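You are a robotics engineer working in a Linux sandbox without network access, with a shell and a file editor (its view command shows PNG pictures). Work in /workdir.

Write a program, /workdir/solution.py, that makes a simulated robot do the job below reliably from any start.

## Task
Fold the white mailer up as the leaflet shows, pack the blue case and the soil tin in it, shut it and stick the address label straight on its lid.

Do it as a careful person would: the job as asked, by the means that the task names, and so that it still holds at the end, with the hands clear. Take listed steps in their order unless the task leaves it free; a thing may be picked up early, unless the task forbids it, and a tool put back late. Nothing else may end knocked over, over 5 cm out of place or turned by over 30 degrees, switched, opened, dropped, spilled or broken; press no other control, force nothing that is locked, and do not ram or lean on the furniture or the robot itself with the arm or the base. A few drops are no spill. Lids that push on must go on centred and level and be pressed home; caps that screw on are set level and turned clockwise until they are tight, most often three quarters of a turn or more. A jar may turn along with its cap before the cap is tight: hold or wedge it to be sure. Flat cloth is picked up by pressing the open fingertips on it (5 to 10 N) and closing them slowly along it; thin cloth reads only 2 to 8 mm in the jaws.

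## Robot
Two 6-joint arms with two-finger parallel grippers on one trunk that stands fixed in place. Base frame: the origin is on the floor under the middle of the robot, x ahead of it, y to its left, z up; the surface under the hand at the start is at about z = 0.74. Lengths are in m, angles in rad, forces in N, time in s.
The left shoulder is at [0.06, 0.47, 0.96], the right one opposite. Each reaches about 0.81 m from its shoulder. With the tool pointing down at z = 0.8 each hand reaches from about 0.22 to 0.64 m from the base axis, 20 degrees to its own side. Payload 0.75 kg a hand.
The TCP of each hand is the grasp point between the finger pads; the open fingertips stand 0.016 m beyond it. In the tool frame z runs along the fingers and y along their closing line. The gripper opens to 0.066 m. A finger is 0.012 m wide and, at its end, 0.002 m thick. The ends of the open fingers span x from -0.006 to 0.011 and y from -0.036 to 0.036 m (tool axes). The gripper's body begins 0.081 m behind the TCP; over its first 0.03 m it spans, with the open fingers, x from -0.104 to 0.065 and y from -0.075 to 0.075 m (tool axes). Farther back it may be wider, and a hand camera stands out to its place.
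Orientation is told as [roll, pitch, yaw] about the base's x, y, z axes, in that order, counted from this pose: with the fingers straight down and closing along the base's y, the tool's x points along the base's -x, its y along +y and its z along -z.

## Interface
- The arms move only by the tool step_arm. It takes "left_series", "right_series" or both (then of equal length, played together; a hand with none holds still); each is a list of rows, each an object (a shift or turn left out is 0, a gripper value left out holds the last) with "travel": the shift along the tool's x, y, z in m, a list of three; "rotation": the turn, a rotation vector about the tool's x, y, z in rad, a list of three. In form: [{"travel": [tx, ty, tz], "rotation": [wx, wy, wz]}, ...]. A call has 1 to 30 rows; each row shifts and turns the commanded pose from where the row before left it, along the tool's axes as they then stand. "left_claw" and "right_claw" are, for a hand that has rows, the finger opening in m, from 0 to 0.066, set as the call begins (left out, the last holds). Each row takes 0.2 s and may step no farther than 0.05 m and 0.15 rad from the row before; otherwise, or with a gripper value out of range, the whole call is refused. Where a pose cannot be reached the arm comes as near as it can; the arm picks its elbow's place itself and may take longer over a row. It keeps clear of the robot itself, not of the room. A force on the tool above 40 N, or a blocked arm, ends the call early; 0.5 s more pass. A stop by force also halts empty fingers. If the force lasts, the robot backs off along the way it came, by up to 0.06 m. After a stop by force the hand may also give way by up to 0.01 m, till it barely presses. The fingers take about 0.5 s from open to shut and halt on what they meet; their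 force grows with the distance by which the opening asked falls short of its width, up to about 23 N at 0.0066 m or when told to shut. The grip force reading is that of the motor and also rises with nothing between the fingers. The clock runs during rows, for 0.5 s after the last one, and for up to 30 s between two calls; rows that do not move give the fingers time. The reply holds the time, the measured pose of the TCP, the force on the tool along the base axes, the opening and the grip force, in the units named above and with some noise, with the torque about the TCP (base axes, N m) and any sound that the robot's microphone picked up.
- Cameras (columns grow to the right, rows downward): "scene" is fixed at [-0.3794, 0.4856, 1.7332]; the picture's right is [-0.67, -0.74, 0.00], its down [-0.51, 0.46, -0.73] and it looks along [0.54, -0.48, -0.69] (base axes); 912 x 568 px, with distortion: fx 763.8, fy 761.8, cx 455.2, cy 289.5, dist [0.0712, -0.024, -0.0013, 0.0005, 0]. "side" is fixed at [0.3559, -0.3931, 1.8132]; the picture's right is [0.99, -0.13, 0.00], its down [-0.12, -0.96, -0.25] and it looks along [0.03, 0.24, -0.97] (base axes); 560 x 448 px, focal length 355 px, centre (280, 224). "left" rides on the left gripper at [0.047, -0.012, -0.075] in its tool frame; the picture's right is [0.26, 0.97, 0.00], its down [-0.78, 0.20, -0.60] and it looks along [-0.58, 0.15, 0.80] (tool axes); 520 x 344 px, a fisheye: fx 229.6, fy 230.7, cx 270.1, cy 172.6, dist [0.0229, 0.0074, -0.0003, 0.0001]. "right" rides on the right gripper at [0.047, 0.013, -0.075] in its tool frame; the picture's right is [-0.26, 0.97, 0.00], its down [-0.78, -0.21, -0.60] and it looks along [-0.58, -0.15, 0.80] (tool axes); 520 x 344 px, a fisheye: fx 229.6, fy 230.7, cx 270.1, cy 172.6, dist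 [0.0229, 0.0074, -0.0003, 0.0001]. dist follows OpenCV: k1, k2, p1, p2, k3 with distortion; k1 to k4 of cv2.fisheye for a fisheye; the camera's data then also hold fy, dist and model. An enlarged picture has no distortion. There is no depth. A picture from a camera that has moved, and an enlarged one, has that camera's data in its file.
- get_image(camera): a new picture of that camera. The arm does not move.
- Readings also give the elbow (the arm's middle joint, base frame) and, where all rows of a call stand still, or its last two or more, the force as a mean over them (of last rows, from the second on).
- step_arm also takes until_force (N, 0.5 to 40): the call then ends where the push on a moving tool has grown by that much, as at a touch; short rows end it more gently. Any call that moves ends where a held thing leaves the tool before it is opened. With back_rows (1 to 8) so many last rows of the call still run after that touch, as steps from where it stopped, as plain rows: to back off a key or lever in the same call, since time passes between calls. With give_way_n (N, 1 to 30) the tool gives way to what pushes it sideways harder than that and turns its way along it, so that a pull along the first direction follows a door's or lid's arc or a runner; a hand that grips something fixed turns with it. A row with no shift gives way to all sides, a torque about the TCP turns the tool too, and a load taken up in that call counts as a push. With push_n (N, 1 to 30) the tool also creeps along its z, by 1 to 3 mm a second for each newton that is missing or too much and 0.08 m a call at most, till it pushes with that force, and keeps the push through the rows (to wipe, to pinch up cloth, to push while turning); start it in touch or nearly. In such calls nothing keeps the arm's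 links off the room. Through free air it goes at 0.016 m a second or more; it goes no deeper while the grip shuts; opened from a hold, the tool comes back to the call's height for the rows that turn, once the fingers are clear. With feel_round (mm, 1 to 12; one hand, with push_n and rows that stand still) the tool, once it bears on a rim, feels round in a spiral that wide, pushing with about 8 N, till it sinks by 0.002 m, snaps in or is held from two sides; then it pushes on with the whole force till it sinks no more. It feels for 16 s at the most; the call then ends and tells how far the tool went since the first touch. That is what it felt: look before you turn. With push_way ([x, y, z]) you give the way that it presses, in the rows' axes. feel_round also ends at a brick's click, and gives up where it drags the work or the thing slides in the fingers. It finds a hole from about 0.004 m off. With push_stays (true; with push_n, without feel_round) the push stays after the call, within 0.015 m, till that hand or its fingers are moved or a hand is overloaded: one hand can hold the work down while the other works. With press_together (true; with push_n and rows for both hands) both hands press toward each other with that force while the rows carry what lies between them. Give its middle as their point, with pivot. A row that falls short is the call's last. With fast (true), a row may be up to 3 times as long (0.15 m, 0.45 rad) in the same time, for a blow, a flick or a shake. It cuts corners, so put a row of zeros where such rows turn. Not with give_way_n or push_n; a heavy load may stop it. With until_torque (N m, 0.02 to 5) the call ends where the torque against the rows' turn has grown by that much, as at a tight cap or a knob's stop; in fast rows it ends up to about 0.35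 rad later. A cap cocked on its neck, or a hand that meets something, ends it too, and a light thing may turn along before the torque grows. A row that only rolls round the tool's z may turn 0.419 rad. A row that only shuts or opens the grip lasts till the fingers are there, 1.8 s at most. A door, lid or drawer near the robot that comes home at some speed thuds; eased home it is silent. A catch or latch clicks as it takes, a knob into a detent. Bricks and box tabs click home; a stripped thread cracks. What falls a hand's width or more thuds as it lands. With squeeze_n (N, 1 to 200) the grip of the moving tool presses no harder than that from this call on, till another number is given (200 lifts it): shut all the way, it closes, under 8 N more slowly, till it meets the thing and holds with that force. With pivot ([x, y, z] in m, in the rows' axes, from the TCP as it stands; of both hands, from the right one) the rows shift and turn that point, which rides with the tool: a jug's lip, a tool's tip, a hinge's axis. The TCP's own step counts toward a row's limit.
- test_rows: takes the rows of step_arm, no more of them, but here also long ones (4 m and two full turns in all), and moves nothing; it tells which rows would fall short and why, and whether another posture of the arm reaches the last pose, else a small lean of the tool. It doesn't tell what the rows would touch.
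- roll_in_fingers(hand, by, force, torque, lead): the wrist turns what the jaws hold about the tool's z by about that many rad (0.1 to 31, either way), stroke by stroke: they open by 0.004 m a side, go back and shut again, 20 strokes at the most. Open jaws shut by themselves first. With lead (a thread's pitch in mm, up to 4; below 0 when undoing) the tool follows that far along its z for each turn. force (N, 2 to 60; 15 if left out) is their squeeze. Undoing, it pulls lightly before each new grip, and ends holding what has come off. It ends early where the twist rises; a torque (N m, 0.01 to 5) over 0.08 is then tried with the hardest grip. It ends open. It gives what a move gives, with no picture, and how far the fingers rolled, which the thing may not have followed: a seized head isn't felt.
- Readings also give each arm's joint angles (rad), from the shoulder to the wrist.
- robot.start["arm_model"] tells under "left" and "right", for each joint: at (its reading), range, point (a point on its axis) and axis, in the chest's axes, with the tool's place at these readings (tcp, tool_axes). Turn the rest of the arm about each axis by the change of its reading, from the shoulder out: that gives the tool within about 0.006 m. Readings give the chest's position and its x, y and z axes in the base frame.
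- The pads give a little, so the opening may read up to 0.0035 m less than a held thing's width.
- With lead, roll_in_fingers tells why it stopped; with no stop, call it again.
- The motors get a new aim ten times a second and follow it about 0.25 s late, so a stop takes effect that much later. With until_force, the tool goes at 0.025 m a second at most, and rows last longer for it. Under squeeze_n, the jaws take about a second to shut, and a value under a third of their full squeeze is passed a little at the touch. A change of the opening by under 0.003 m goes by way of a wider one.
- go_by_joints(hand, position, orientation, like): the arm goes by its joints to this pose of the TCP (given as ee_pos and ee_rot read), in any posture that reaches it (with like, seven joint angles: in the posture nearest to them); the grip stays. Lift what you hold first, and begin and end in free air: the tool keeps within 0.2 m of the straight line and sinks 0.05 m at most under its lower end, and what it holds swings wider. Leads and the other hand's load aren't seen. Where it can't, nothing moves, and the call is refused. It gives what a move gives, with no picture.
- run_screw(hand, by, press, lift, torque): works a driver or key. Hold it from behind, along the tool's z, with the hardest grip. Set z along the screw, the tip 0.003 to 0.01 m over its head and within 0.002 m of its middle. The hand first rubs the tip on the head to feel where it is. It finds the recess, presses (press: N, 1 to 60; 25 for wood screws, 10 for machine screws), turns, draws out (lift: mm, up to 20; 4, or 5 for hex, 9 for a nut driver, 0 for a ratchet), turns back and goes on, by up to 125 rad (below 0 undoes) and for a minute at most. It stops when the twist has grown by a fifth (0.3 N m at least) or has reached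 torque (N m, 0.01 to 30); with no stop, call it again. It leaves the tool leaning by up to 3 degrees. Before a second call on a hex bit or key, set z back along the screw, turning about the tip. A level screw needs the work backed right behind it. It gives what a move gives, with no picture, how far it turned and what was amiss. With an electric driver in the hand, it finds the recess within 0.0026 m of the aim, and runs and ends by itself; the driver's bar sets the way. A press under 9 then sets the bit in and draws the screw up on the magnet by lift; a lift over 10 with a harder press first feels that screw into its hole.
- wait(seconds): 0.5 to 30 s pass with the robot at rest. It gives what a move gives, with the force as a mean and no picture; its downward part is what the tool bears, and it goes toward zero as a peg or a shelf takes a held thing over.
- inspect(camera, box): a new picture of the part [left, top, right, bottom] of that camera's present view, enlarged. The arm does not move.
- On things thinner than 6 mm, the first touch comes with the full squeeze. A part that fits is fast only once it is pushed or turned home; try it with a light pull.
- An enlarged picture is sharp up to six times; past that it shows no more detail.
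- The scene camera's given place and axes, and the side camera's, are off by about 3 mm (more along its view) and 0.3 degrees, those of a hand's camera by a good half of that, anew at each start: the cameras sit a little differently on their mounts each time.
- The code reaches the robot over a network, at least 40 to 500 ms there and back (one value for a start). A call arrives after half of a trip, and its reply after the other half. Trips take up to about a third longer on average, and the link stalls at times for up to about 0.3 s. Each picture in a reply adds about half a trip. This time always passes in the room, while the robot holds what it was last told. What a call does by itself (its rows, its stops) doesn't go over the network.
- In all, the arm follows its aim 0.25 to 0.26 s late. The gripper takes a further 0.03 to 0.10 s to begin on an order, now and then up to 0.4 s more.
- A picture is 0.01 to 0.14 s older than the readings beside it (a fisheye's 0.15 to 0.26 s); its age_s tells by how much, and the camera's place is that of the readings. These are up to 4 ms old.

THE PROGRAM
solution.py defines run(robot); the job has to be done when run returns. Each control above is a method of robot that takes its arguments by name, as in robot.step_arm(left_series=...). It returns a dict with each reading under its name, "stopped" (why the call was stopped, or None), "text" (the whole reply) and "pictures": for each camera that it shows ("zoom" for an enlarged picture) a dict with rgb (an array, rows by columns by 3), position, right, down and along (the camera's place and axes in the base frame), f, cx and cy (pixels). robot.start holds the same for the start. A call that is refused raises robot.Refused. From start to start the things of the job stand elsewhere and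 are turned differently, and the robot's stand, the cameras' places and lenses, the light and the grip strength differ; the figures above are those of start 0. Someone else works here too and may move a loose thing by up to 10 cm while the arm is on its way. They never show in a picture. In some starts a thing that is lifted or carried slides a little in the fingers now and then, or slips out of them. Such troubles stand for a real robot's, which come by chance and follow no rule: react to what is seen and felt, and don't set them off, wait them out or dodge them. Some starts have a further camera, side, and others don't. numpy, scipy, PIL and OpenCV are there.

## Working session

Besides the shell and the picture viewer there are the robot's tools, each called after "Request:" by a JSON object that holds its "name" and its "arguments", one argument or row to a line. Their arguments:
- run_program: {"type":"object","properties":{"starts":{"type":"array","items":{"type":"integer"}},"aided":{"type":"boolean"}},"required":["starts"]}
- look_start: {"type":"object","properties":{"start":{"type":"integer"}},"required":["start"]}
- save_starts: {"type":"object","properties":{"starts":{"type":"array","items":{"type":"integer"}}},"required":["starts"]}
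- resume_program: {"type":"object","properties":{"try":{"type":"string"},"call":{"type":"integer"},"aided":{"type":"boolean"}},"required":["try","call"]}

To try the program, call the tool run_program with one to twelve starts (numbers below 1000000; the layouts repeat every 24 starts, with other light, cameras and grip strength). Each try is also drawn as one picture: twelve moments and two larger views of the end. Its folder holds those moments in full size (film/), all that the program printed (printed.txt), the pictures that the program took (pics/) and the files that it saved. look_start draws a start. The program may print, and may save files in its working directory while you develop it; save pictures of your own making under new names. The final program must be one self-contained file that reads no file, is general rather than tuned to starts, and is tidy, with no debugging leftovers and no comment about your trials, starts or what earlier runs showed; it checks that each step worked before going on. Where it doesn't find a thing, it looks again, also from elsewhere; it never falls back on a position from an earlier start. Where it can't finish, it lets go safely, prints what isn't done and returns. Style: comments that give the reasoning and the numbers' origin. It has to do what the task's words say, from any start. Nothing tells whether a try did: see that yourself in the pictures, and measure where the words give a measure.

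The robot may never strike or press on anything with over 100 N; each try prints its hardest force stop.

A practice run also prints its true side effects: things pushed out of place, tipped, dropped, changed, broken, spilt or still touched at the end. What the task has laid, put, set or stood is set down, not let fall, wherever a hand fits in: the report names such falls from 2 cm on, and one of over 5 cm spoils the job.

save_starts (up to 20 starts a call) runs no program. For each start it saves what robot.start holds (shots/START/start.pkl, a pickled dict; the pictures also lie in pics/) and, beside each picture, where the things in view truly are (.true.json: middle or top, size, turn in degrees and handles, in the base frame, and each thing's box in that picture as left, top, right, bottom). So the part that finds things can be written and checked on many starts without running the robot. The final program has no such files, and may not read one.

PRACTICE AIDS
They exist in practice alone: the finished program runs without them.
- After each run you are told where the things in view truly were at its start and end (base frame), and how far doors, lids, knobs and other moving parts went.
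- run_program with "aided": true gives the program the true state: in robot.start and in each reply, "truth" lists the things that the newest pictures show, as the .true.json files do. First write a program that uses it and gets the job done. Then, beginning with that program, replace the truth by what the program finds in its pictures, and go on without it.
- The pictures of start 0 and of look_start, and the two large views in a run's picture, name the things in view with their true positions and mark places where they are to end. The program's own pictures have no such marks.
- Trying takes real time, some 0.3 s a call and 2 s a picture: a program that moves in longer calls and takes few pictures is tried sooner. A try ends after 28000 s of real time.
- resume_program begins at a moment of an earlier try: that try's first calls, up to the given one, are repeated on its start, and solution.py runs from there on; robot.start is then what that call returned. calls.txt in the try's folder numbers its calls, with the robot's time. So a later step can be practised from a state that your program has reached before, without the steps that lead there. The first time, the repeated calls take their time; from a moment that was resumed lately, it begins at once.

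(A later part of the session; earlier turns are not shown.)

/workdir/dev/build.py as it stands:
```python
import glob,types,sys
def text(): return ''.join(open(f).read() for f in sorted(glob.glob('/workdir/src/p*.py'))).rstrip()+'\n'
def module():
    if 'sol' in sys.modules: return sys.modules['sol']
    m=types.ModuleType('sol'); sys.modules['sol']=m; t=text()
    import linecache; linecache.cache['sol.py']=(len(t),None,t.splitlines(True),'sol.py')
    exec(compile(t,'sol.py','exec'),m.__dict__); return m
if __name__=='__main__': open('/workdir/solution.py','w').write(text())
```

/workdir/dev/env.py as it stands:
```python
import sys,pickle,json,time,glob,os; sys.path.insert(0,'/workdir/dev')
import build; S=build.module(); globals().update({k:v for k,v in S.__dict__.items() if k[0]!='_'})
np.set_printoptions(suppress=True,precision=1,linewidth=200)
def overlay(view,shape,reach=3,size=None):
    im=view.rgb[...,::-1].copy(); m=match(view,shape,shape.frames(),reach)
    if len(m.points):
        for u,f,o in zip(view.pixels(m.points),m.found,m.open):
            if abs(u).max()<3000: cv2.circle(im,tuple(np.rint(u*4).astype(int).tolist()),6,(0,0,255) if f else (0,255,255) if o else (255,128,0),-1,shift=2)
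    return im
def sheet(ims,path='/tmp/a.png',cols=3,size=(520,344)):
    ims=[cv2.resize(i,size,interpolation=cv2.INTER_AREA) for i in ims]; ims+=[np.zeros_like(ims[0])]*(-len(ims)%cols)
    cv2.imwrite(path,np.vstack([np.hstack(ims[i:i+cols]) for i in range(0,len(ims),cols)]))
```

```bash
cd /workdir; cat src/p8*.py src/p9*.py; cat dev/hook.py solution.py
```

```text
# ---------------------------------------------------------------------------------------------
# Planning: no one place suits all steps, so the mailer is slid to where the next ones fit
# ---------------------------------------------------------------------------------------------

# The places considered: x, y and yaw, in steps of 10 mm and 10 degrees.
PLACES = grid(np.arange(250, 491, 10), np.arange(-200, 201, 10), np.arange(-180, 180, 10))
LATTICE = (25, 41, 36)
FLOOR_CORNERS = grid([-85, 85], [-45, 45], [0])


class Rehearsal(Rig):
    """Goes through moves without the robot, and notes the poses and the room that they take."""

    def __init__(self, rig):
        vars(self).update(vars(rig), frame=Pose(), attempt=0)
        self.hands = {s: copy.copy(hand) for s, hand in rig.hands.items()}
        self.case, self.tin = copy.copy(rig.case), copy.copy(rig.tin)
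        self.mailer = rig.mailer.but(dict(x=0, y=0, yaw=0))
        self.poses, self.solids = {}, [self.mailer.points()]

    def follow(self, paths, times, **options):
        for (hand, _, claw, *_), path in paths.items():
            hand = self.hands[hand.side]
            hand.goal, hand.gap = path[-1], hand.gap if claw is None else claw
            for pose in path:
                # Poses within about 15 mm and 10 degrees of each other count as one.
                key = (hand.side, *np.rint(pose.p / 15), *np.rint(5 * pose.R.ravel()))
                if key not in self.poses:
                    self.poses[key] = (hand, pose)
                    self.solids.append(pose(gripper_points(hand.gap)))

    def fly(self, hand, pose, claw=None):
        self.follow({hand.to(claw=claw): stack([pose])}, None)

    def arrive(self, *moves, within=0, **options):
        self.go(*moves, **options)

    def where(self, hand):
        return self.goal(hand)

    def skip(self, *args, **options):
        pass

    look = wait = require = skip

    def fits(self, places):
        """For each place of the mailer: is all that was noted in reach and clear of other things?"""
        frames = flat(*np.transpose(places))
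        good = self.ground.table[self.ground.cell(frames(FLOOR_CORNERS))].all(1)
        for hand, pose in self.poses.values():
            good[good] = hand.leeway(frames[good] @ pose) > 0
        solids = np.vstack(self.solids)
        solids = np.maximum(solids[solids[:, 2].argsort()], (-np.inf, -np.inf, 0))
        lowest = solids[np.unique(np.rint(solids[:, :2] / 8), axis=0, return_index=True)[1]]
        for part in range(20):
            good[good] = self.ground.above(frames[good](lowest[part::20])).min(1) >= 0
        return good


def place_of(rig):
    return np.array([rig.mailer["x"], rig.mailer["y"], wrap(rig.mailer["yaw"])])


def shift_to(rig, places):
    return wrap(places - place_of(rig), np.array([1e4, 1e4, 360]))


def rehearse(rig, step):
    trials = [Rehearsal(rig) for _ in step.ways]
    for trial, way in zip(trials, step.ways):
        way(trial)
    return trials


def best_place(rig, steps, good):
    """Of the good places, that which suits the longest run of the steps, with 20 mm to spare if it can."""
    scores = []
    for step in steps:
        trials = rehearse(rig, step)
        fits = np.array([trial.fits(PLACES[good]) for trial in trials])
        if not fits.any():
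            break
        rig, good[good] = trials[fits.sum(1).argmax()], fits.any(0)
        spare = distance_transform_edt(good.reshape(LATTICE), sampling=(10, 10, 14)).ravel()
        scores.append(np.minimum(spare, 20) + 0.02 * spare)
    if not scores:
        raise Stuck(f"there is no room to {steps[0].name}")
    return PLACES[np.argmax(10 * (scores[0] > 0) * len(scores) + sum(scores))]


def handles(rig):
    """The ways to take hold of the mailer: one hand grips what stands up, or else two press on it."""
    mailer, grips = rig.mailer, []
    for s in SIDES if mailer["lid"] < 12 else ():
        if mailer["outer", s] > 80:
            grips.append(side_grip(rig, s, forward=15).poses[0])
        elif mailer["outer", s] < 12 and mailer["back ear", s] > 68 and mailer["back"] < 60:
            place = on(rig, ("back ear", s), (127.5 * s, 90, 1.5)).p
            grips += [Pose(place, tool(-Z, X, bulk)) for bulk in ((-Y, Y) if mailer["back"] < 12 else (-Y,))]
    if grips:
        return [[hand.to(grip, claw=28)] for grip in grips for hand in rig.hands.values()]
    # Fingertips hold little better than the table does, so they press far out.
    spots = [(89.5 * s, -35, 60) if mailer["outer", s] > 80 else (143 * s, 0, CARD) if mailer["outer", s] < 12
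             else (65 * s, 0, CARD) for s in SIDES]
    if mailer["front"] < 5 and mailer["back"] < 5:
        spots += [(0, 262, CARD), (0, 190, CARD), (0, -92, CARD)]
    pairs = []
    for pair in itertools.permutations(np.array(spots), 2):
        out = (pair[0] - pair[1]) * (1, 1, 0)
        if np.linalg.norm(out) > 120:
            along = np.cross(Z, unit(out))
            pairs.append([rig.hands[s].to(fingertip(spot, turn(along, 17 * s) @ tool(-Z, along, s * out), ZERO, 20),
                                          claw=20, push=-10 * Z) for s, spot in zip(SIDES, pair)])
    return pairs


def tolls(rig):
    """For each way to hold the mailer, what it costs to slide it through each place."""
    free = Rehearsal(rig).fits(PLACES).reshape(LATTICE)
    frames, prices = flat(*PLACES.T), []
    for moves in handles(rig):
        trial = Rehearsal(rig)
        trial.solids = []
        for move in moves:
            trial.fly(move.hand, move.poses[0], move.claw)
            trial.fly(move.hand, move.poses[0] + 60 * Z)
        tips = frames(np.array([move.poses[0].p for move in moves]))
        # The table has to bear the fingertips, and the arms must not cross.
        good = rig.ground.table[rig.ground.cell(tips)].all(1)
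        if len(moves) > 1:
            good &= unit(tips[:, 1] - tips[:, 0])[:, 1] > 0.55
        else:
            good &= moves[0].hand.side * tips[:, 0, 1] < 60
        good[good] = trial.fits(PLACES[good])
        # Pressing where the far end of the blank is free to lag behind turns it less well.
        slip = 0.5 * any(0 < move.poses[0].p[1] - 150 < 80 for move in moves)
        prices.append(1 + slip + 30 * ~free + 2 * ~minimum_filter(free, (3, 3, 1)) + 100 * ~good.reshape(LATTICE))
    return np.reshape(prices, (len(prices), -1))


def costs_to(target, prices):
    price, cost = prices.min(0).reshape(LATTICE), np.where((PLACES == target).all(1), 0, np.inf).reshape(LATTICE)
    for _ in range(sum(LATTICE)):
        cost = np.minimum(cost, price + minimum_filter(cost, 3, mode=("nearest", "nearest", "wrap")))
    return cost.ravel()


def next_leg(rig, prices, cost):
    """The handles and the end of the straight leg, up to 150 mm and 45 degrees, that gains most."""
    here, shifts = place_of(rig), shift_to(rig, PLACES)
    gains = cost < max(cost[np.abs(shifts).sum(1).argmin()], 0.5)
    near = np.flatnonzero(gains & (np.abs(shifts) <= (150, 150, 45)).all(1))
    passed = np.rint((here + shifts[near, None] * np.linspace(0, 1, 12)[:, None] - PLACES[0]) / 10).astype(int)
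    passed = np.ravel_multi_index(tuple(np.moveaxis(passed, -1, 0)), LATTICE, mode=("clip", "clip", "wrap"))
    length = np.abs(shifts[near]).max(1) / 10 + 0.01 * np.linalg.norm(shifts[near], axis=1)
    totals = cost[near] + 0.7 * length * prices[:, passed].mean(-1) + prices[:, passed[:, 0]] + 5 * (cost[near] > 0)
    pair, end = np.unravel_index(totals.argmin(), totals.shape)
    return handles(rig)[pair], here + shifts[near[end]]


def slide(rig, moves, end):
    hands = [move.hand for move in moves]
    rig.approach(*[hover(move, 60) for move in moves])
    way = [rig.frame.inverse() @ flat(*(place_of(rig) + share * shift_to(rig, end))) for share in sweep(0, 1, 1 / 6)]
    if len(moves) == 1:
        grasp(rig, *moves)
        rig.arrive(hands[0].to(*[part @ moves[0].poses[0] + Z for part in way]), step=15, swing=5, within=3)
        let_go(rig, hands[0], back=60)
    else:
        press(rig, *moves)
        drags = []
        for move in moves:
            pose = rig.goal(move.hand)
            shift = (way[-1] @ pose).p - pose.p
            # The table's friction is about half of the push.
            drags.append(move.hand.to(*[part @ pose for part in way],
                                      push=move.push + 5 * shift / max(np.linalg.norm(shift), 10)))
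        rig.go(*drags, step=10, swing=4, hold=1)
        # The soft arms fall short, so they go on by as much again, and lift from where they truly are.
        rig.go(*[hand.to(rig.goal(hand) + (rig.goal(hand).p - rig.where(hand).p) * (1, 1, 0)) for hand in hands],
               step=3, hold=1)
        rig.go(*[hand.to(rig.where(hand) + 10 * Z, rig.where(hand) + 60 * Z, push=ZERO) for hand in hands])
    rig.expect(dict(zip(("x", "y", "yaw"), end)))
    rig.look(hands=hands)


def make_room(rig, steps):
    """Returns a way to do the first of the steps, after sliding the mailer if none fits where it lies."""
    trials = dict(zip(steps[0].ways, rehearse(rig, steps[0])))

    def fitting(place):
        return next((way for way, trial in trials.items() if trial.fits([place])[0]), None)

    if way := fitting(place_of(rig)):
        return way
    prices = tolls(rig)
    # Most steps need the lid to point away from the robot.
    target = best_place(rig, steps, (np.abs(PLACES[:, 2] + 90) <= 40) & (prices.min(0) < 100))
    cost = costs_to(target, prices)
    for leg in range(10):
        slide(rig, *next_leg(rig, prices, cost))
        miss, way = np.abs(shift_to(rig, target) / (7, 7, 3)).max(), fitting(place_of(rig))
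        if miss < (2 + 0.3 * leg if way else 0.6):
            rig.withdraw()
            return way or fitting(target)
    raise Setback("the mailer will not slide to its place")


# ---------------------------------------------------------------------------------------------
# The job
# ---------------------------------------------------------------------------------------------

# Where the left hand looks at the blank from (the right one mirrors it): place, fingers, closing
# line and mount. They differ in every joint, so that each joint's reading error can be told apart.
LOOKOUTS = (((330, 170, 150), (0, -0.3, -1), X, -Y), ((430, 120, 130), (0.25, -0.25, -1), Y, -X),
            ((300, 70, 140), (0.1, 0, -1), Y, X), ((400, 200, 170), (0, -0.8, -0.6), X, Y),
            ((330, 130, 130), (-0.3, 0.25, -1), Y, X), ((400, 30, 130), (0.3, -0.4, -1), Y, X))


def survey(rig):
    """Finds the blank, calibrates arms and cameras on its outline, and maps what stands round it."""
    for hand in rig.hands.values():
        rig.take_aim(hand, rig.parking(hand))
        hand.goal = hand.pose()
        rig.park(hand)
    wide = [rig.picture(name) for name in rig.wide]
    rig.mailer = measure(wide, rig.mailer.but(dict(x=380, y=0)), span=260, swing=180)
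    views = [view for view in (rig.zoom(name, rig.mailer.points()) for name in rig.wide) if view]
    fit(views, rig.mailer, dict(x=30, y=30, yaw=10))
    rig.frame = Pose()
    for s, hand in rig.hands.items():
        views.append(rig.picture(hand.name))
        for lookout in LOOKOUTS:
            place, fingers, closing, bulk = np.array(lookout) * (1, -s, 1)
            rig.fly(hand, Pose(place, tool(fingers, closing, bulk)))
            views.append(rig.picture(hand.name))
        wide += [rig.picture(name) for name in rig.wide]        # now the arm hides other things
        rig.park(hand)
    fit(views, rig.mailer, dict(x=10, y=10, yaw=2), (40, 30, 20, 12, 8, 5, 3, 3, 2), calibrate=True)
    for hand in rig.hands.values():
        found, shown = agreement([view for view in views if view.camera.hand is hand], rig.mailer)
        rig.require(found > max(0.55 * shown, 150), f"the {hand.name} hand's pictures of the blank do not agree")
    views = wide + [view for view in views if view.camera.hand]
    for thing, side in ((rig.case, 1), (rig.label, -1)):
        score, thing.frame = spot(views, thing, (430, -320 * side), 300, thing.frame.p[2])
        rig.require(score > 0.3, f"the {thing.name} is not to be seen")
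    rig.tin.frame = rig.case.frame      # it shares the board; a closer look will find it
    rig.ground.carve(views + list(rig.wide.values()), rig.mailer, rig.case, rig.label)
    rig.look()


# `ways` are the choices for what happens at the mailer; `fetch` comes before that, elsewhere.
# Afterwards the `creases` are measured, `check` looks at the loose things, and `done` judges.
Step = namedtuple("Step", "name ways done creases fetch check", defaults=((), None, None))


def steps_of_job():
    def bend(name, ways, least, *creases):
        return Step(name, ways, lambda rig: all(rig.mailer[crease] > least for crease in creases), creases)

    def pack(name):
        def with_thing(function):
            return lambda rig: function(rig, getattr(rig, name))
        return Step(f"pack the {name}", [with_thing(set_down)], with_thing(lambda rig, thing: thing.placed), (),
                    with_thing(pick_up), with_thing(check_packed))

    word, steps, walls = {1: "right", -1: "left"}, [], (("outer", 1), ("outer", -1))
    for s in SIDES:
        steps += [bend(f"lift the {word[s]} back ear", [partial(prise, side=h, flap=BACK_EAR[s], slant=12) for h in (s, -s)],
                       4, ("back ear", s)),
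                  bend(f"lift the {word[s]} side wall", [partial(prise, side=s, flap=INNER[s])], 4, ("inner", s)),
                  bend(f"fold the {word[s]} back ear", [partial(fold_back_ear, s=s)], 68, ("back ear", s))]
    steps += [bend("lift the front wall", [partial(prise, side=s, flap=FRONT[s], pinch=12) for s in (-1, 1)], 4, "front"),
              bend("fold the front wall", [partial(fold_front, s=s) for s in (-1, 1)], 74, "front")]
    steps += [bend(f"fold the {word[s]} front ear", [partial(fold_front_ear, s=s)], 68, ("front ear", s)) for s in (-1, 1)]
    return steps + [
        Step("roll one side wall", [partial(roll_first, s=s) for s in SIDES], lambda rig: len(open_sides(rig)) < 2,
             ("back", *walls)),
        Step("roll the other side wall", [roll_second], lambda rig: not open_sides(rig), walls),
        pack("case"), pack("tin"),
        bend("crease the tuck flap", [crease_tuck], 40, "tuck"),
        bend("crease the wings", [crease_wings], 88, ("wing", 1), ("wing", -1)),
        bend("crease the lid", [crease_lid], 12, "lid"),
        bend("shut the lid", [shut], 84, "lid"),
        Step("square the walls", [square_up], lambda rig: rig.squared, ("lid",)),
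        Step("stick the label on", [lay_label], lambda rig: rig.label.placed, (), fetch_label, check_labelled),
        Step("wipe the label down", [wipe_label], lambda rig: rig.wiped, ("lid",))]


def put_back(rig):
    hand, thing, taken, _ = rig.load
    pose = rig.frame.inverse() @ taken
    rig.fly(hand, pose + 35 * Z)
    press(rig, hand.to(pose, push=-2 * Z))
    rig.load = None
    let_go(rig, hand, min(hand.gap + 16, 66))


def back_off(rig, trouble):
    """Gets the hands free of the card after a setback."""
    if rig.load and (isinstance(trouble, Slipped) or rig.load.hand.gap < rig.load.thing.size[2] - 1):
        under = rig.load.hand.pose().p * (1, 1, 0)
        if rig.load.thing is not rig.label:
            rig.load.thing.frame = Pose(under + support(rig, under) * Z, rig.load.thing.frame.R)
        rig.load = None
    for hand in rig.hands.values():
        hand.goal, loaded = hand.pose(), rig.load and rig.load.hand is hand
        if cKDTree(rig.mailer.points()).query(hand.goal.p)[0] < 50 or hand.goal.p[2] < 60:
            with suppress(Setback):
                let_go(rig, hand, None if loaded else min(hand.gap + 14, 66), 55)
    if rig.load and rig.load.thing is not rig.label:
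        put_back(rig)
    for hand in rig.hands.values():
        rig.fly(hand, rig.frame.inverse() @ rig.parking(hand))


def review(rig, step):
    rig.look(*step.creases)
    if step.check and not rig.load:
        step.check(rig)
        rig.withdraw()


def work(rig, steps):
    """Takes the first step that isn't done, until none is left or one has failed too often."""
    tries = Counter()
    while todo := [step for step in steps if not step.done(rig)]:
        step = todo[0]
        rig.attempt = tries[step.name]
        tries[step.name] += 1
        if rig.attempt == 5:
            raise Stuck(f"five tries did not {step.name}")
        try:
            way = step.ways[0] if rig.load else make_room(rig, todo)
            if step.fetch and not rig.load:
                step.fetch(rig)
            way(rig)
            rig.withdraw()
            review(rig, step)
        except Setback as trouble:
            print(f"Trying again to {step.name}: {trouble}.")
            for mend in (partial(back_off, rig, trouble), partial(review, rig, step)):
                with suppress(Setback):
                    mend()


def run(robot):
    rig, steps = Rig(robot), steps_of_job()
    try:
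        for last in (False, False, True):
            try:
                survey(rig)
                break
            except Setback as trouble:
                if last:
                    raise Stuck(trouble)
        work(rig, steps)
    except Stuck as trouble:
        print(f"Giving up: {trouble}. Not done: {', '.join(step.name for step in steps if not step.done(rig))}.")
    with suppress(Setback):
        if rig.load:
            put_back(rig)
        for hand in rig.hands.values():
            rig.park(hand)
"""dev only: runs src with logging, checkpoints and optional truth correction"""
import sys,pickle,time,glob,traceback,os; sys.path.insert(0,'/workdir/dev')
import build; S=build.module()
import numpy as np, cv2
np.set_printoptions(suppress=True,precision=1,linewidth=200)
NAMES={'back wall':'back','front wall':'front','lid':'lid','tuck flap':'tuck','lid tuck flap':'tuck'}
for w,s in (('right',1),('left',-1)):
    for a,b in (('outer wall','outer'),('wall top','rim'),('inner wall','inner'),('back ear','back ear'),('front ear','front ear'),('lid wing','wing')): NAMES[f'{w} {a}']=(b,s)
def short(k): return {'back':'BW','front':'FW','lid':'L','tuck':'T'}.get(k,k) if isinstance(k,str) else 'rl'[k[1]<0]+{'outer':'O','rim':'R','inner':'I','back ear':'BE','front ear':'FE','wing':'W'}[k[0]]
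def getstate(v):
    d={k:getattr(v,k) for k in('camera','shake','lens','told','q') if hasattr(v,k)}; d['png']=cv2.imencode('.png',v.rgb,[cv2.IMWRITE_PNG_COMPRESSION,1])[1]; return d
def setstate(v,d):
    S.View.__init__(v,dict(position=[0,0,0],right=S.X,down=S.Y,along=S.Z,rgb=cv2.imdecode(d.pop('png'),1)),S.Camera()); v.__dict__.update(d)
S.View.__getstate__=getstate; S.View.__setstate__=setstate
S.Rig.__getstate__=lambda r:{k:v for k,v in r.__dict__.items() if k!='robot'}
def I(v): return ' '.join(str(int(round(x))) for x in v)
class Spy:
    def __init__(s,robot,n=0):
        s.r=robot; s.start=robot.start; s.Refused=robot.Refused; s.n=n; s.T={}; s.things={}; s.rig=None; s.t=robot.start.get('t',0); s.f=open('trace.txt','w'); s.shown={}; s.take(robot.start); s.views=[]; s.pics=0
    def take(s,r):
        for t in r.get('truth',[]):
            n=t['name']
            if 'now' in t and n.startswith('white mailer '): s.T[NAMES.get(n[13:],n)]=(t['now'],s.n)
            s.things[n]=dict(t,n=s.n)
    def place(s):
        T=s.things; m=T.get('white mailer')
        if not m: return None
        P=[(0,0)];W=[m['centre'][:2]]
        for n,p in(('left outer wall',(-93,0)),('right outer wall',(93,0)),('front wall',(0,-59)),('back wall',(0,59))):
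            t=T.get('white mailer '+n)
            if t and t['n']==m['n']: P.append(p);W.append(t['pivot'][:2])
        P=np.array(P)@[1,1j];W=np.array(W)@[1e3,1e3j]
        e=((W-W.mean())*np.conj(P-P.mean())).sum()+4000*np.exp(1j*np.radians(m['yaw']));e/=abs(e);o=W.mean()-e*P.mean()
        return np.array([o.real,o.imag,np.degrees(np.angle(e))])
    def log(s,x,show=False):
        s.f.write(x+'\n'); s.f.flush()
        if show: print(x)
    def __getattr__(s,name):
        fn=getattr(s.r,name)
        def call(**k):
            where=[f'{f.name}:{f.lineno}' for f in traceback.extract_stack() if f.filename=='sol.py' and f.name not in('run','work','play','follow','go','<lambda>','<listcomp>','<genexpr>','picture','zoom')]
            try: r=fn(**k)
            except s.Refused as e: s.log(f'-- REFUSED {name} {where} {e}',True); raise
            s.n+=1; s.take(r); s.t=r.get('t',s.t)
            if name in('get_image','inspect'): s.pics+=1; s.log(f'{s.n} {name} {k["camera"]}'); return r
            o=f'{s.n} t{s.t:.0f} '+'>'.join(where[-3:]); g=s.rig
            if g:
                for h in g.hands.values():
                    if h.name+'_series' in k or k.get('hand')==h.name or np.abs(h.push).sum():
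                        h.read(r); p=g.where(h).p; o+=f' |{h.name[0]} {I(p)} e {I(p-g.goal(h).p)} F {I(g.frame.R.T@r[h.name+"_wrist_force"])} g{h.gap:.1f}'
            p=s.place(); o+=' ||'
            if p is not None and (np.abs(p-s.shown.get('p',0))>(1.5,1.5,.8)).any(): s.shown['p']=p; o+=f' box {I(p)}'
            if p is not None and s.things['white mailer']['tilt']: o+=f' tilt{s.things["white mailer"]["tilt"]}'
            for c,(v,n) in s.T.items():
                if abs(v-s.shown.get(c,0))>1.5: s.shown[c]=v; o+=f' {short(c)}={v:.0f}'
            s.log(o)
            for l in r['text'].split('\n'):
                if l and not l.startswith(('t:','left_','right_','chest','left joints','right joints','stops so far')): s.log('   >> '+l[:200])
            return r
        return call
class Done(Exception): pass
def run(robot,trust=False,tries=3,upto=None,resume=None,start=None,until=1e9,before=None,n0=None):
    open('sol.py','w').write(build.text()); spy=Spy(robot,n0 or (resume[1] if resume else 0)); count={}
    R=S.Rig; init,look,picture,zoom,find,room,fit,backoff=R.__init__,R.look,R.picture,R.zoom,S.find,S.make_room,S.fit,S.back_off
    def _init(r,robot): init(r,robot); spy.rig=r
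    def keep(f):
        def g(r,*a):
            v=f(r,*a)
            if v: v.n=spy.n; spy.views.append(v)
            return v
        return g
    def dump(kind,**k): pickle.dump(dict(k,views=spy.views,T=spy.T,place=spy.place(),things=spy.things,n=spy.n),open(f'{kind}{spy.n}.pkl','wb'))
    def _look(r,*creases,**k):
        spy.views=[]; prior=r.mailer; t0=time.process_time(); err=None
        try: look(r,*creases,**k)
        except S.Setback as e: err=e
        dump('look',prior=prior,creases=creases,got=r.mailer,hands=k.get('hands'))
        p=spy.place(); o=f'   LOOK {I(S.place_of(r))}'+(' FAILED' if err else ''); fix={}
        if p is not None:
            if not hasattr(r,'gauge'): r.gauge=np.clip(S.wrap(S.place_of(r)-p,np.array([1e4,1e4,360])),-12,12); o+=f' GAUGE {r.gauge}'
            p=p+r.gauge; d=S.wrap(S.place_of(r)-p,np.array([1e4,1e4,360])); o+=f' err {d}'
            if err or (np.abs(d)>(9,9,3)).any(): fix.update(zip(('x','y','yaw'),p))
        for c in creases:
            o+=f' {short(c)}={r.mailer[c]:.0f}'
            if c in spy.T:
                v,n=spy.T[c]; o+=f'({v:.0f}{"?" if n<spy.n-3 else ""})'
                if abs(v-r.mailer[c])>5 and n>=spy.n-3: fix[c]=v
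        a,b=S.agreement(spy.views,r.mailer); o+=f' agree {a:.0f}/{b} cpu {time.process_time()-t0:.1f}'
        spy.log(o+(' WRONG' if fix else ''),bool(fix))
        if trust: r.expect(fix); r.frame=r.mailer.frame()
        elif err: raise err
    def _find(r,thing,*a,**k):
        spy.views=[]; prior=thing.frame; err=None
        try: find(r,thing,*a,**k)
        except S.Setback as e: err=e
        dump('find',prior=prior,thing=thing,mailer=r.mailer); t=spy.things.get(thing.name); o=f'   FIND {thing.name} {thing.frame.p}'+(' FAILED' if err else ''); bad=err
        if t:
            c=1e3*np.array(t['centre'])-S.TABLE-thing.size[2]/2*S.Z+getattr(r,'gauge',S.ZERO)*(1,1,0); d=thing.frame.p-c; o+=f' err {d} yaw {S.wrap(np.degrees(np.arctan2(thing.frame.R[1,0],thing.frame.R[0,0]))-t["yaw"],180):.0f}'; bad=err or np.abs(d).max()>9
            if trust and bad: thing.frame=S.flat(c[0],c[1],t['yaw'])+min((0,3,8,75),key=lambda z:abs(z-c[2]))*S.Z; err=None
        spy.log(o,bool(bad))
        if err: raise err
    def _fit(views,shape,*a,**k):
        out=fit(views,shape,*a,**k)
        if k.get('calibrate'): spy.log('   CAL '+' '.join(f'{h.name} {np.degrees(h.offset)}' for h in spy.rig.hands.values()))
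        return out
    def ck(r): pickle.dump((r,spy.T,spy.things),open(f'ck{spy.n}.pkl','wb'))
    def _room(r,steps):
        n=steps[0].name; count[n]=count.get(n,0)+1; ck(r)
        spy.log(f'== {spy.n} t{spy.t:.0f} {n}'+(f' #{count[n]}' if count[n]>1 else ''),count[n]>1)
        if count[n]>tries or n==upto or spy.t>until: raise Done(n)
        n0=spy.n; t0=time.process_time(); way=room(r,steps)
        if spy.n>n0: ck(r); spy.log(f'== {spy.n} t{spy.t:.0f} slid to {I(S.place_of(r))} cpu {time.process_time()-t0:.0f}')
        spy.log(f'   way {steps[0].ways.index(way)}'); return way
    def _back(r,e): spy.log(f'   SETBACK {e}'); backoff(r,e)
    R.__init__,R.look,R.picture,R.zoom,S.find,S.make_room,S.fit,S.back_off=_init,_look,keep(picture),keep(zoom),_find,_room,_fit,_back
    try:
        if resume:
            d=resume[0] if '_' in resume[0] else resume[0]+'_*'
            r,spy.T,spy.things=pickle.load(open(glob.glob(f'/workdir/runs/{d}/ck{resume[1]}.pkl')[0],'rb')); r.robot=spy; spy.rig=r
            if before: before(r)
            def fake(x,robot): x.__dict__.update(r.__dict__); spy.rig=x
            R.__init__=fake; S.survey=lambda r:None
        S.run(spy)
    except Done as e: print('HALT at',e)
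    except Exception: spy.log(traceback.format_exc()[-1500:],True)
    spy.log(f'END calls {spy.n} t {spy.t:.0f} pics {spy.pics} '+' '.join(f'{short(c)}={v:.0f}' for c,(v,n) in spy.T.items() if abs(v)>2),True)
import sys; sys.path.insert(0,'/workdir/dev')
import hook
S=hook.S
def graft(r):
    r.robot.T={}; r.robot.take(r.robot.start)
    for h in r.hands.values(): h.read(r.robot.start); h.rest(); h.claw=h.gap
    r.expect({**S.rolled_wall(1),**S.rolled_wall(-1),'front':84,'back':84,**{(e,s):90 for e in('front ear','back ear') for s in S.SIDES}})
    r.frame=r.mailer.frame()
    l,g=r.hands[-1],r.hands[1]
    r.go(l.to(r.goal(l)+60*S.Z),g.to(claw=28)); S.let_go(r,g,back=60)
    for h in (l,g): r.park(h)
    r.look('lid')
def run(robot):
    if robot.start['t']>5: hook.run(robot,trust=True,tries=2,resume=('079_start14',41),before=graft,n0=195,until=900)
    else: hook.run(robot,trust=True,tries=2,until=560)
```

```bash
cd /workdir; cat dev/ed.py; cat dev/mock.py; cat dev/look_test.py; cat dev/plan_test.py
```

```text
import glob
def sub(p,*pairs):
    p=glob.glob('/workdir/src/'+p+'*')[0] if '/' not in p else p; s=open(p).read()
    for a,b in zip(pairs[::2],pairs[1::2]):
        assert s.count(a)==1,(p,a,s.count(a)); s=s.replace(a,b)
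    open(p,'w').write(s)
def cut(p,a,b,new):
    "replace from the start of a up to the start of b (None: the end)"
    p=glob.glob('/workdir/src/'+p+'*')[0]; s=open(p).read(); assert s.count(a)==1,(a,s.count(a)); i=s.index(a); j=len(s) if b is None else s.index(b,i+1)
    open(p,'w').write(s[:i]+new+s[j:])
"""kinematic dry run: python errors, times and clearances"""
import sys; sys.path.insert(0,'/workdir/dev')
from plan_test import *
import traceback
k=int(sys.argv[1]); r=fake(k); st=r.robot.start
class M:
    class Refused(Exception): pass
    start=st; t=0; n=0; pics=0; worst={}
    P={h.name:h.told@Pose(-TIP) for h in r.hands.values()}; G=dict(left=66,right=66)
    def reply(s):
        s.n+=1; o=dict(stopped=None,text='')
        for h,p in s.P.items(): o.update({h+'_ee_pos':(p.p+TABLE)/1e3,h+'_ee_rot':Rotation.from_matrix(p.R@DOWN).as_euler('xyz'),h+'_finger_gap':s.G[h]/1e3,h+'_joint angles':[0]*7})
        return o
    def wait(s,seconds): s.t+=seconds+.3; return s.reply()
    def go_by_joints(s,hand,position,orientation,like): s.t+=2; s.P[hand]=Pose(1e3*np.array(position)-TABLE,Rotation.from_euler('xyz',orientation).as_matrix()@DOWN); return s.reply()
    def step_arm(s,**k):
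        n=len(k.get('left_series') or k['right_series']); s.t+=.2*n+.9
        where='>'.join(f'{f.name}:{f.lineno}' for f in traceback.extract_stack() if f.filename=='sol.py' and f.name not in('run','work','play','follow','go','<lambda>'))
        for i in range(n):
            for h in s.P:
                if h+'_series' in k:
                    row=k[h+'_series'][i]; assert np.linalg.norm(row['travel'])<.05 and np.linalg.norm(row['rotation'])<.15,where
                    s.P[h]=s.P[h]@Pose(1e3*np.array(row['travel']),rotation(row['rotation'])); s.G[h]=1e3*k.get(h+'_claw',s.G[h]/1e3)
            C={h:(s.P[h]@Pose(TIP))(gripper_points(s.G[h])) for h in s.P}; nb=len(GRIPPER); m=cKDTree(r.mailer.points())
            d=dict(hands=cKDTree(C['left']).query(C['right'],distance_upper_bound=30)[0].min())
            for h in C:
                if h+'_series' in k:
                    d[h+' body-card']=m.query(C[h][-nb:],distance_upper_bound=30)[0].min(); d[h+' body-ground']=r.ground.above(C[h][-nb:]).min()+6
                    if 'fly' in where: d[h+' fly']=min(m.query(C[h],distance_upper_bound=30)[0].min(),r.ground.above(C[h]).min()+6)
            for a,v in d.items():
                if v<12: s.worst[where,a]=min(v,s.worst.get((where,a),99))
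        return s.reply()
m=r.robot=M()
for h in r.hands.values(): h.lag[:]=0; h.lag_doubt[:]=0
Hand.learn=lambda h:None; S.STIFFNESS=S.STIFFNESS*1e3
def look(x,*c,hands=()): m.pics+=1+len(hands); x.frame=x.mailer.frame()
def fnd(x,t,hands=()): m.pics+=3
Rig.look=look; Rig.require=lambda *a:None; S.find=fnd
def cl(x): x.label.placed=True
S.check_labelled=cl
room=S.make_room
def mr(x,steps):
    print(f'{m.n} t{m.t:.0f} pics {m.pics} {steps[0].name}',place_of(x))
    for (w,a),v in m.worst.items(): print('      ',w,a,round(v))
    m.worst.clear(); return room(x,steps)
S.make_room=mr
for h in r.hands.values(): r.park(h)
S.work(r,S.steps_of_job())
for h in r.hands.values(): r.park(h)
print(m.n,m.t,m.pics,m.worst)
import sys; sys.path.insert(0,'/workdir/dev')
from env import *; import hook
from multiprocessing import Pool
def one(run):
    fs=sorted(glob.glob(f'/workdir/runs/{run}/look*.pkl'),key=lambda f:int(f.split('look')[-1][:-4])); g=None; out=[]; cpu=0; E=[]
    for f in fs:
        d=pickle.load(open(f,'rb')); views=d['views']; cr=d['creases']; pl=lambda m:np.array([m['x'],m['y'],m['yaw']])
        if d['place'] is None: continue
        if g is None: g=wrap(pl(d['got'])-d['place'],np.array([1e4,1e4,360]))
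        if not views: continue
        t0=time.process_time(); m=measure(views,d['prior'],cr); a,b=agreement(views,m); mode=0
        if a<.8*b or any(abs(m[c]-d['prior'][c])>8 for c in cr): m=measure(views,d['prior'],cr,40,20); mode=1; a,b=agreement(views,m)
        cpu+=time.process_time()-t0
        e=wrap(pl(m)-d['place']-g,np.array([1e4,1e4,360])); E.append(e)
        bad=[f'{hook.short(c)}={m[c]:.0f}({d["T"][c][0]:.0f}; prior {d["prior"][c]:.0f})' for c in cr if c in d['T'] and d['T'][c][1]>=d['n']-6 and abs(m[c]-d['T'][c][0])>4.5]
        if bad or (abs(e)>(5,5,2)).any() or a<.5*b: out.append(f'  {run} {d["n"]} v{len(views)} mode{mode} {e} {a:.0f}/{b} '+' '.join(bad))
    return f'{run}: {len(E)} looks rms {np.sqrt(np.mean(np.square(E),0))} cpu {cpu:.0f}\n'+''.join(o+'\n' for o in out)
if __name__=='__main__':
    if os.environ.get('AREA'): S.AREA=float(os.environ['AREA'])
    runs=[os.path.basename(d) for a in sys.argv[1:] for d in sorted(glob.glob(f'/workdir/runs/{a}*'))]
    with Pool(2) as p:
        for o in p.imap(one,runs): print(o,end='')
import sys; sys.path.insert(0,'/workdir/dev')
from env import *
def truth(k): return {t['name']:t for f in glob.glob(f'/workdir/shots/{k}/pics/*.true.json') for t in (lambda j: j if isinstance(j,list) else j.get('things',j))(json.load(open(f)))}
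def fake(k):
    class R: start=pickle.load(open(f'/workdir/shots/{k}/start.pkl','rb'))
    r=Rig(R); T=truth(k)
    fr=lambda n:flat(*(1e3*np.array(T[n]['centre'][:2])),T[n]['yaw'])
    m=T['white mailer']; r.mailer=r.mailer.but(dict(x=1e3*m['centre'][0],y=1e3*m['centre'][1],yaw=m['yaw'])); r.frame=r.mailer.frame()
    r.case.frame=fr('blue case')+8*Z; r.tin.frame=fr('soil tin')+8*Z; r.label.frame=fr('address label')+75*Z
    g=r.ground; g.carve(list(r.wide.values()),r.mailer,r.case,r.label); seen=g.heights.copy()
    b=fr('blue case').inverse()(g.cells); f=fr('address label').inverse()(g.cells)
    H=np.where((abs(b[:,0])<76)&(abs(b[:,1]+39)<86),26,0)+np.where((abs(f[:,0])<60)&(abs(f[:,1]-41)<60),75,0)
    H=np.where((g.cells[:,0]>620)&(cv2.erode(seen,np.ones((5,5))).ravel()>100)&(H==0),330,H); g.settle(H.astype(float)); g.seen=seen
    return r
if __name__=='__main__':
    steps=steps_of_job()
    for k in map(int,sys.argv[1:]):
        r=fake(k); out=[f'{k}: {place_of(r).astype(int)}']; t0=time.time()
        def sl(r,moves,end): r.expect(dict(zip(('x','y','yaw'),end))); out.append(f'>{np.rint(end).astype(int)}'+('!' if sl.P[:,np.abs(shift_to(r,PLACES)).sum(1).argmin()].min()>30 else ''))
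        def ct(t,P): sl.P=P; C=costs_to(t,P); c=C[np.abs(shift_to(r,PLACES)).sum(1).argmin()]; out.append(f'|{i}'+(f' COST{c:.0f}' if c>60 else '')); return C
        S.slide=sl; S.costs_to=ct; Rig.withdraw=lambda r:None
        for i,s in enumerate(steps):
            try: way=make_room(r,steps[i:])
            except (Stuck,Setback) as e: out.append(f'STUCK {i} {e};'); way=s.ways[0]
            if s.ways.index(way): out.append(f'w{i}')
            t=Rehearsal(r); way(t); r.expect({k:v for k,v in t.mailer.state.items() if k not in('x','y','yaw')})
        print(' '.join(' '.join(out).split()).replace('[ ','['),f'{time.time()-t0:.0f}s',flush=True)
```

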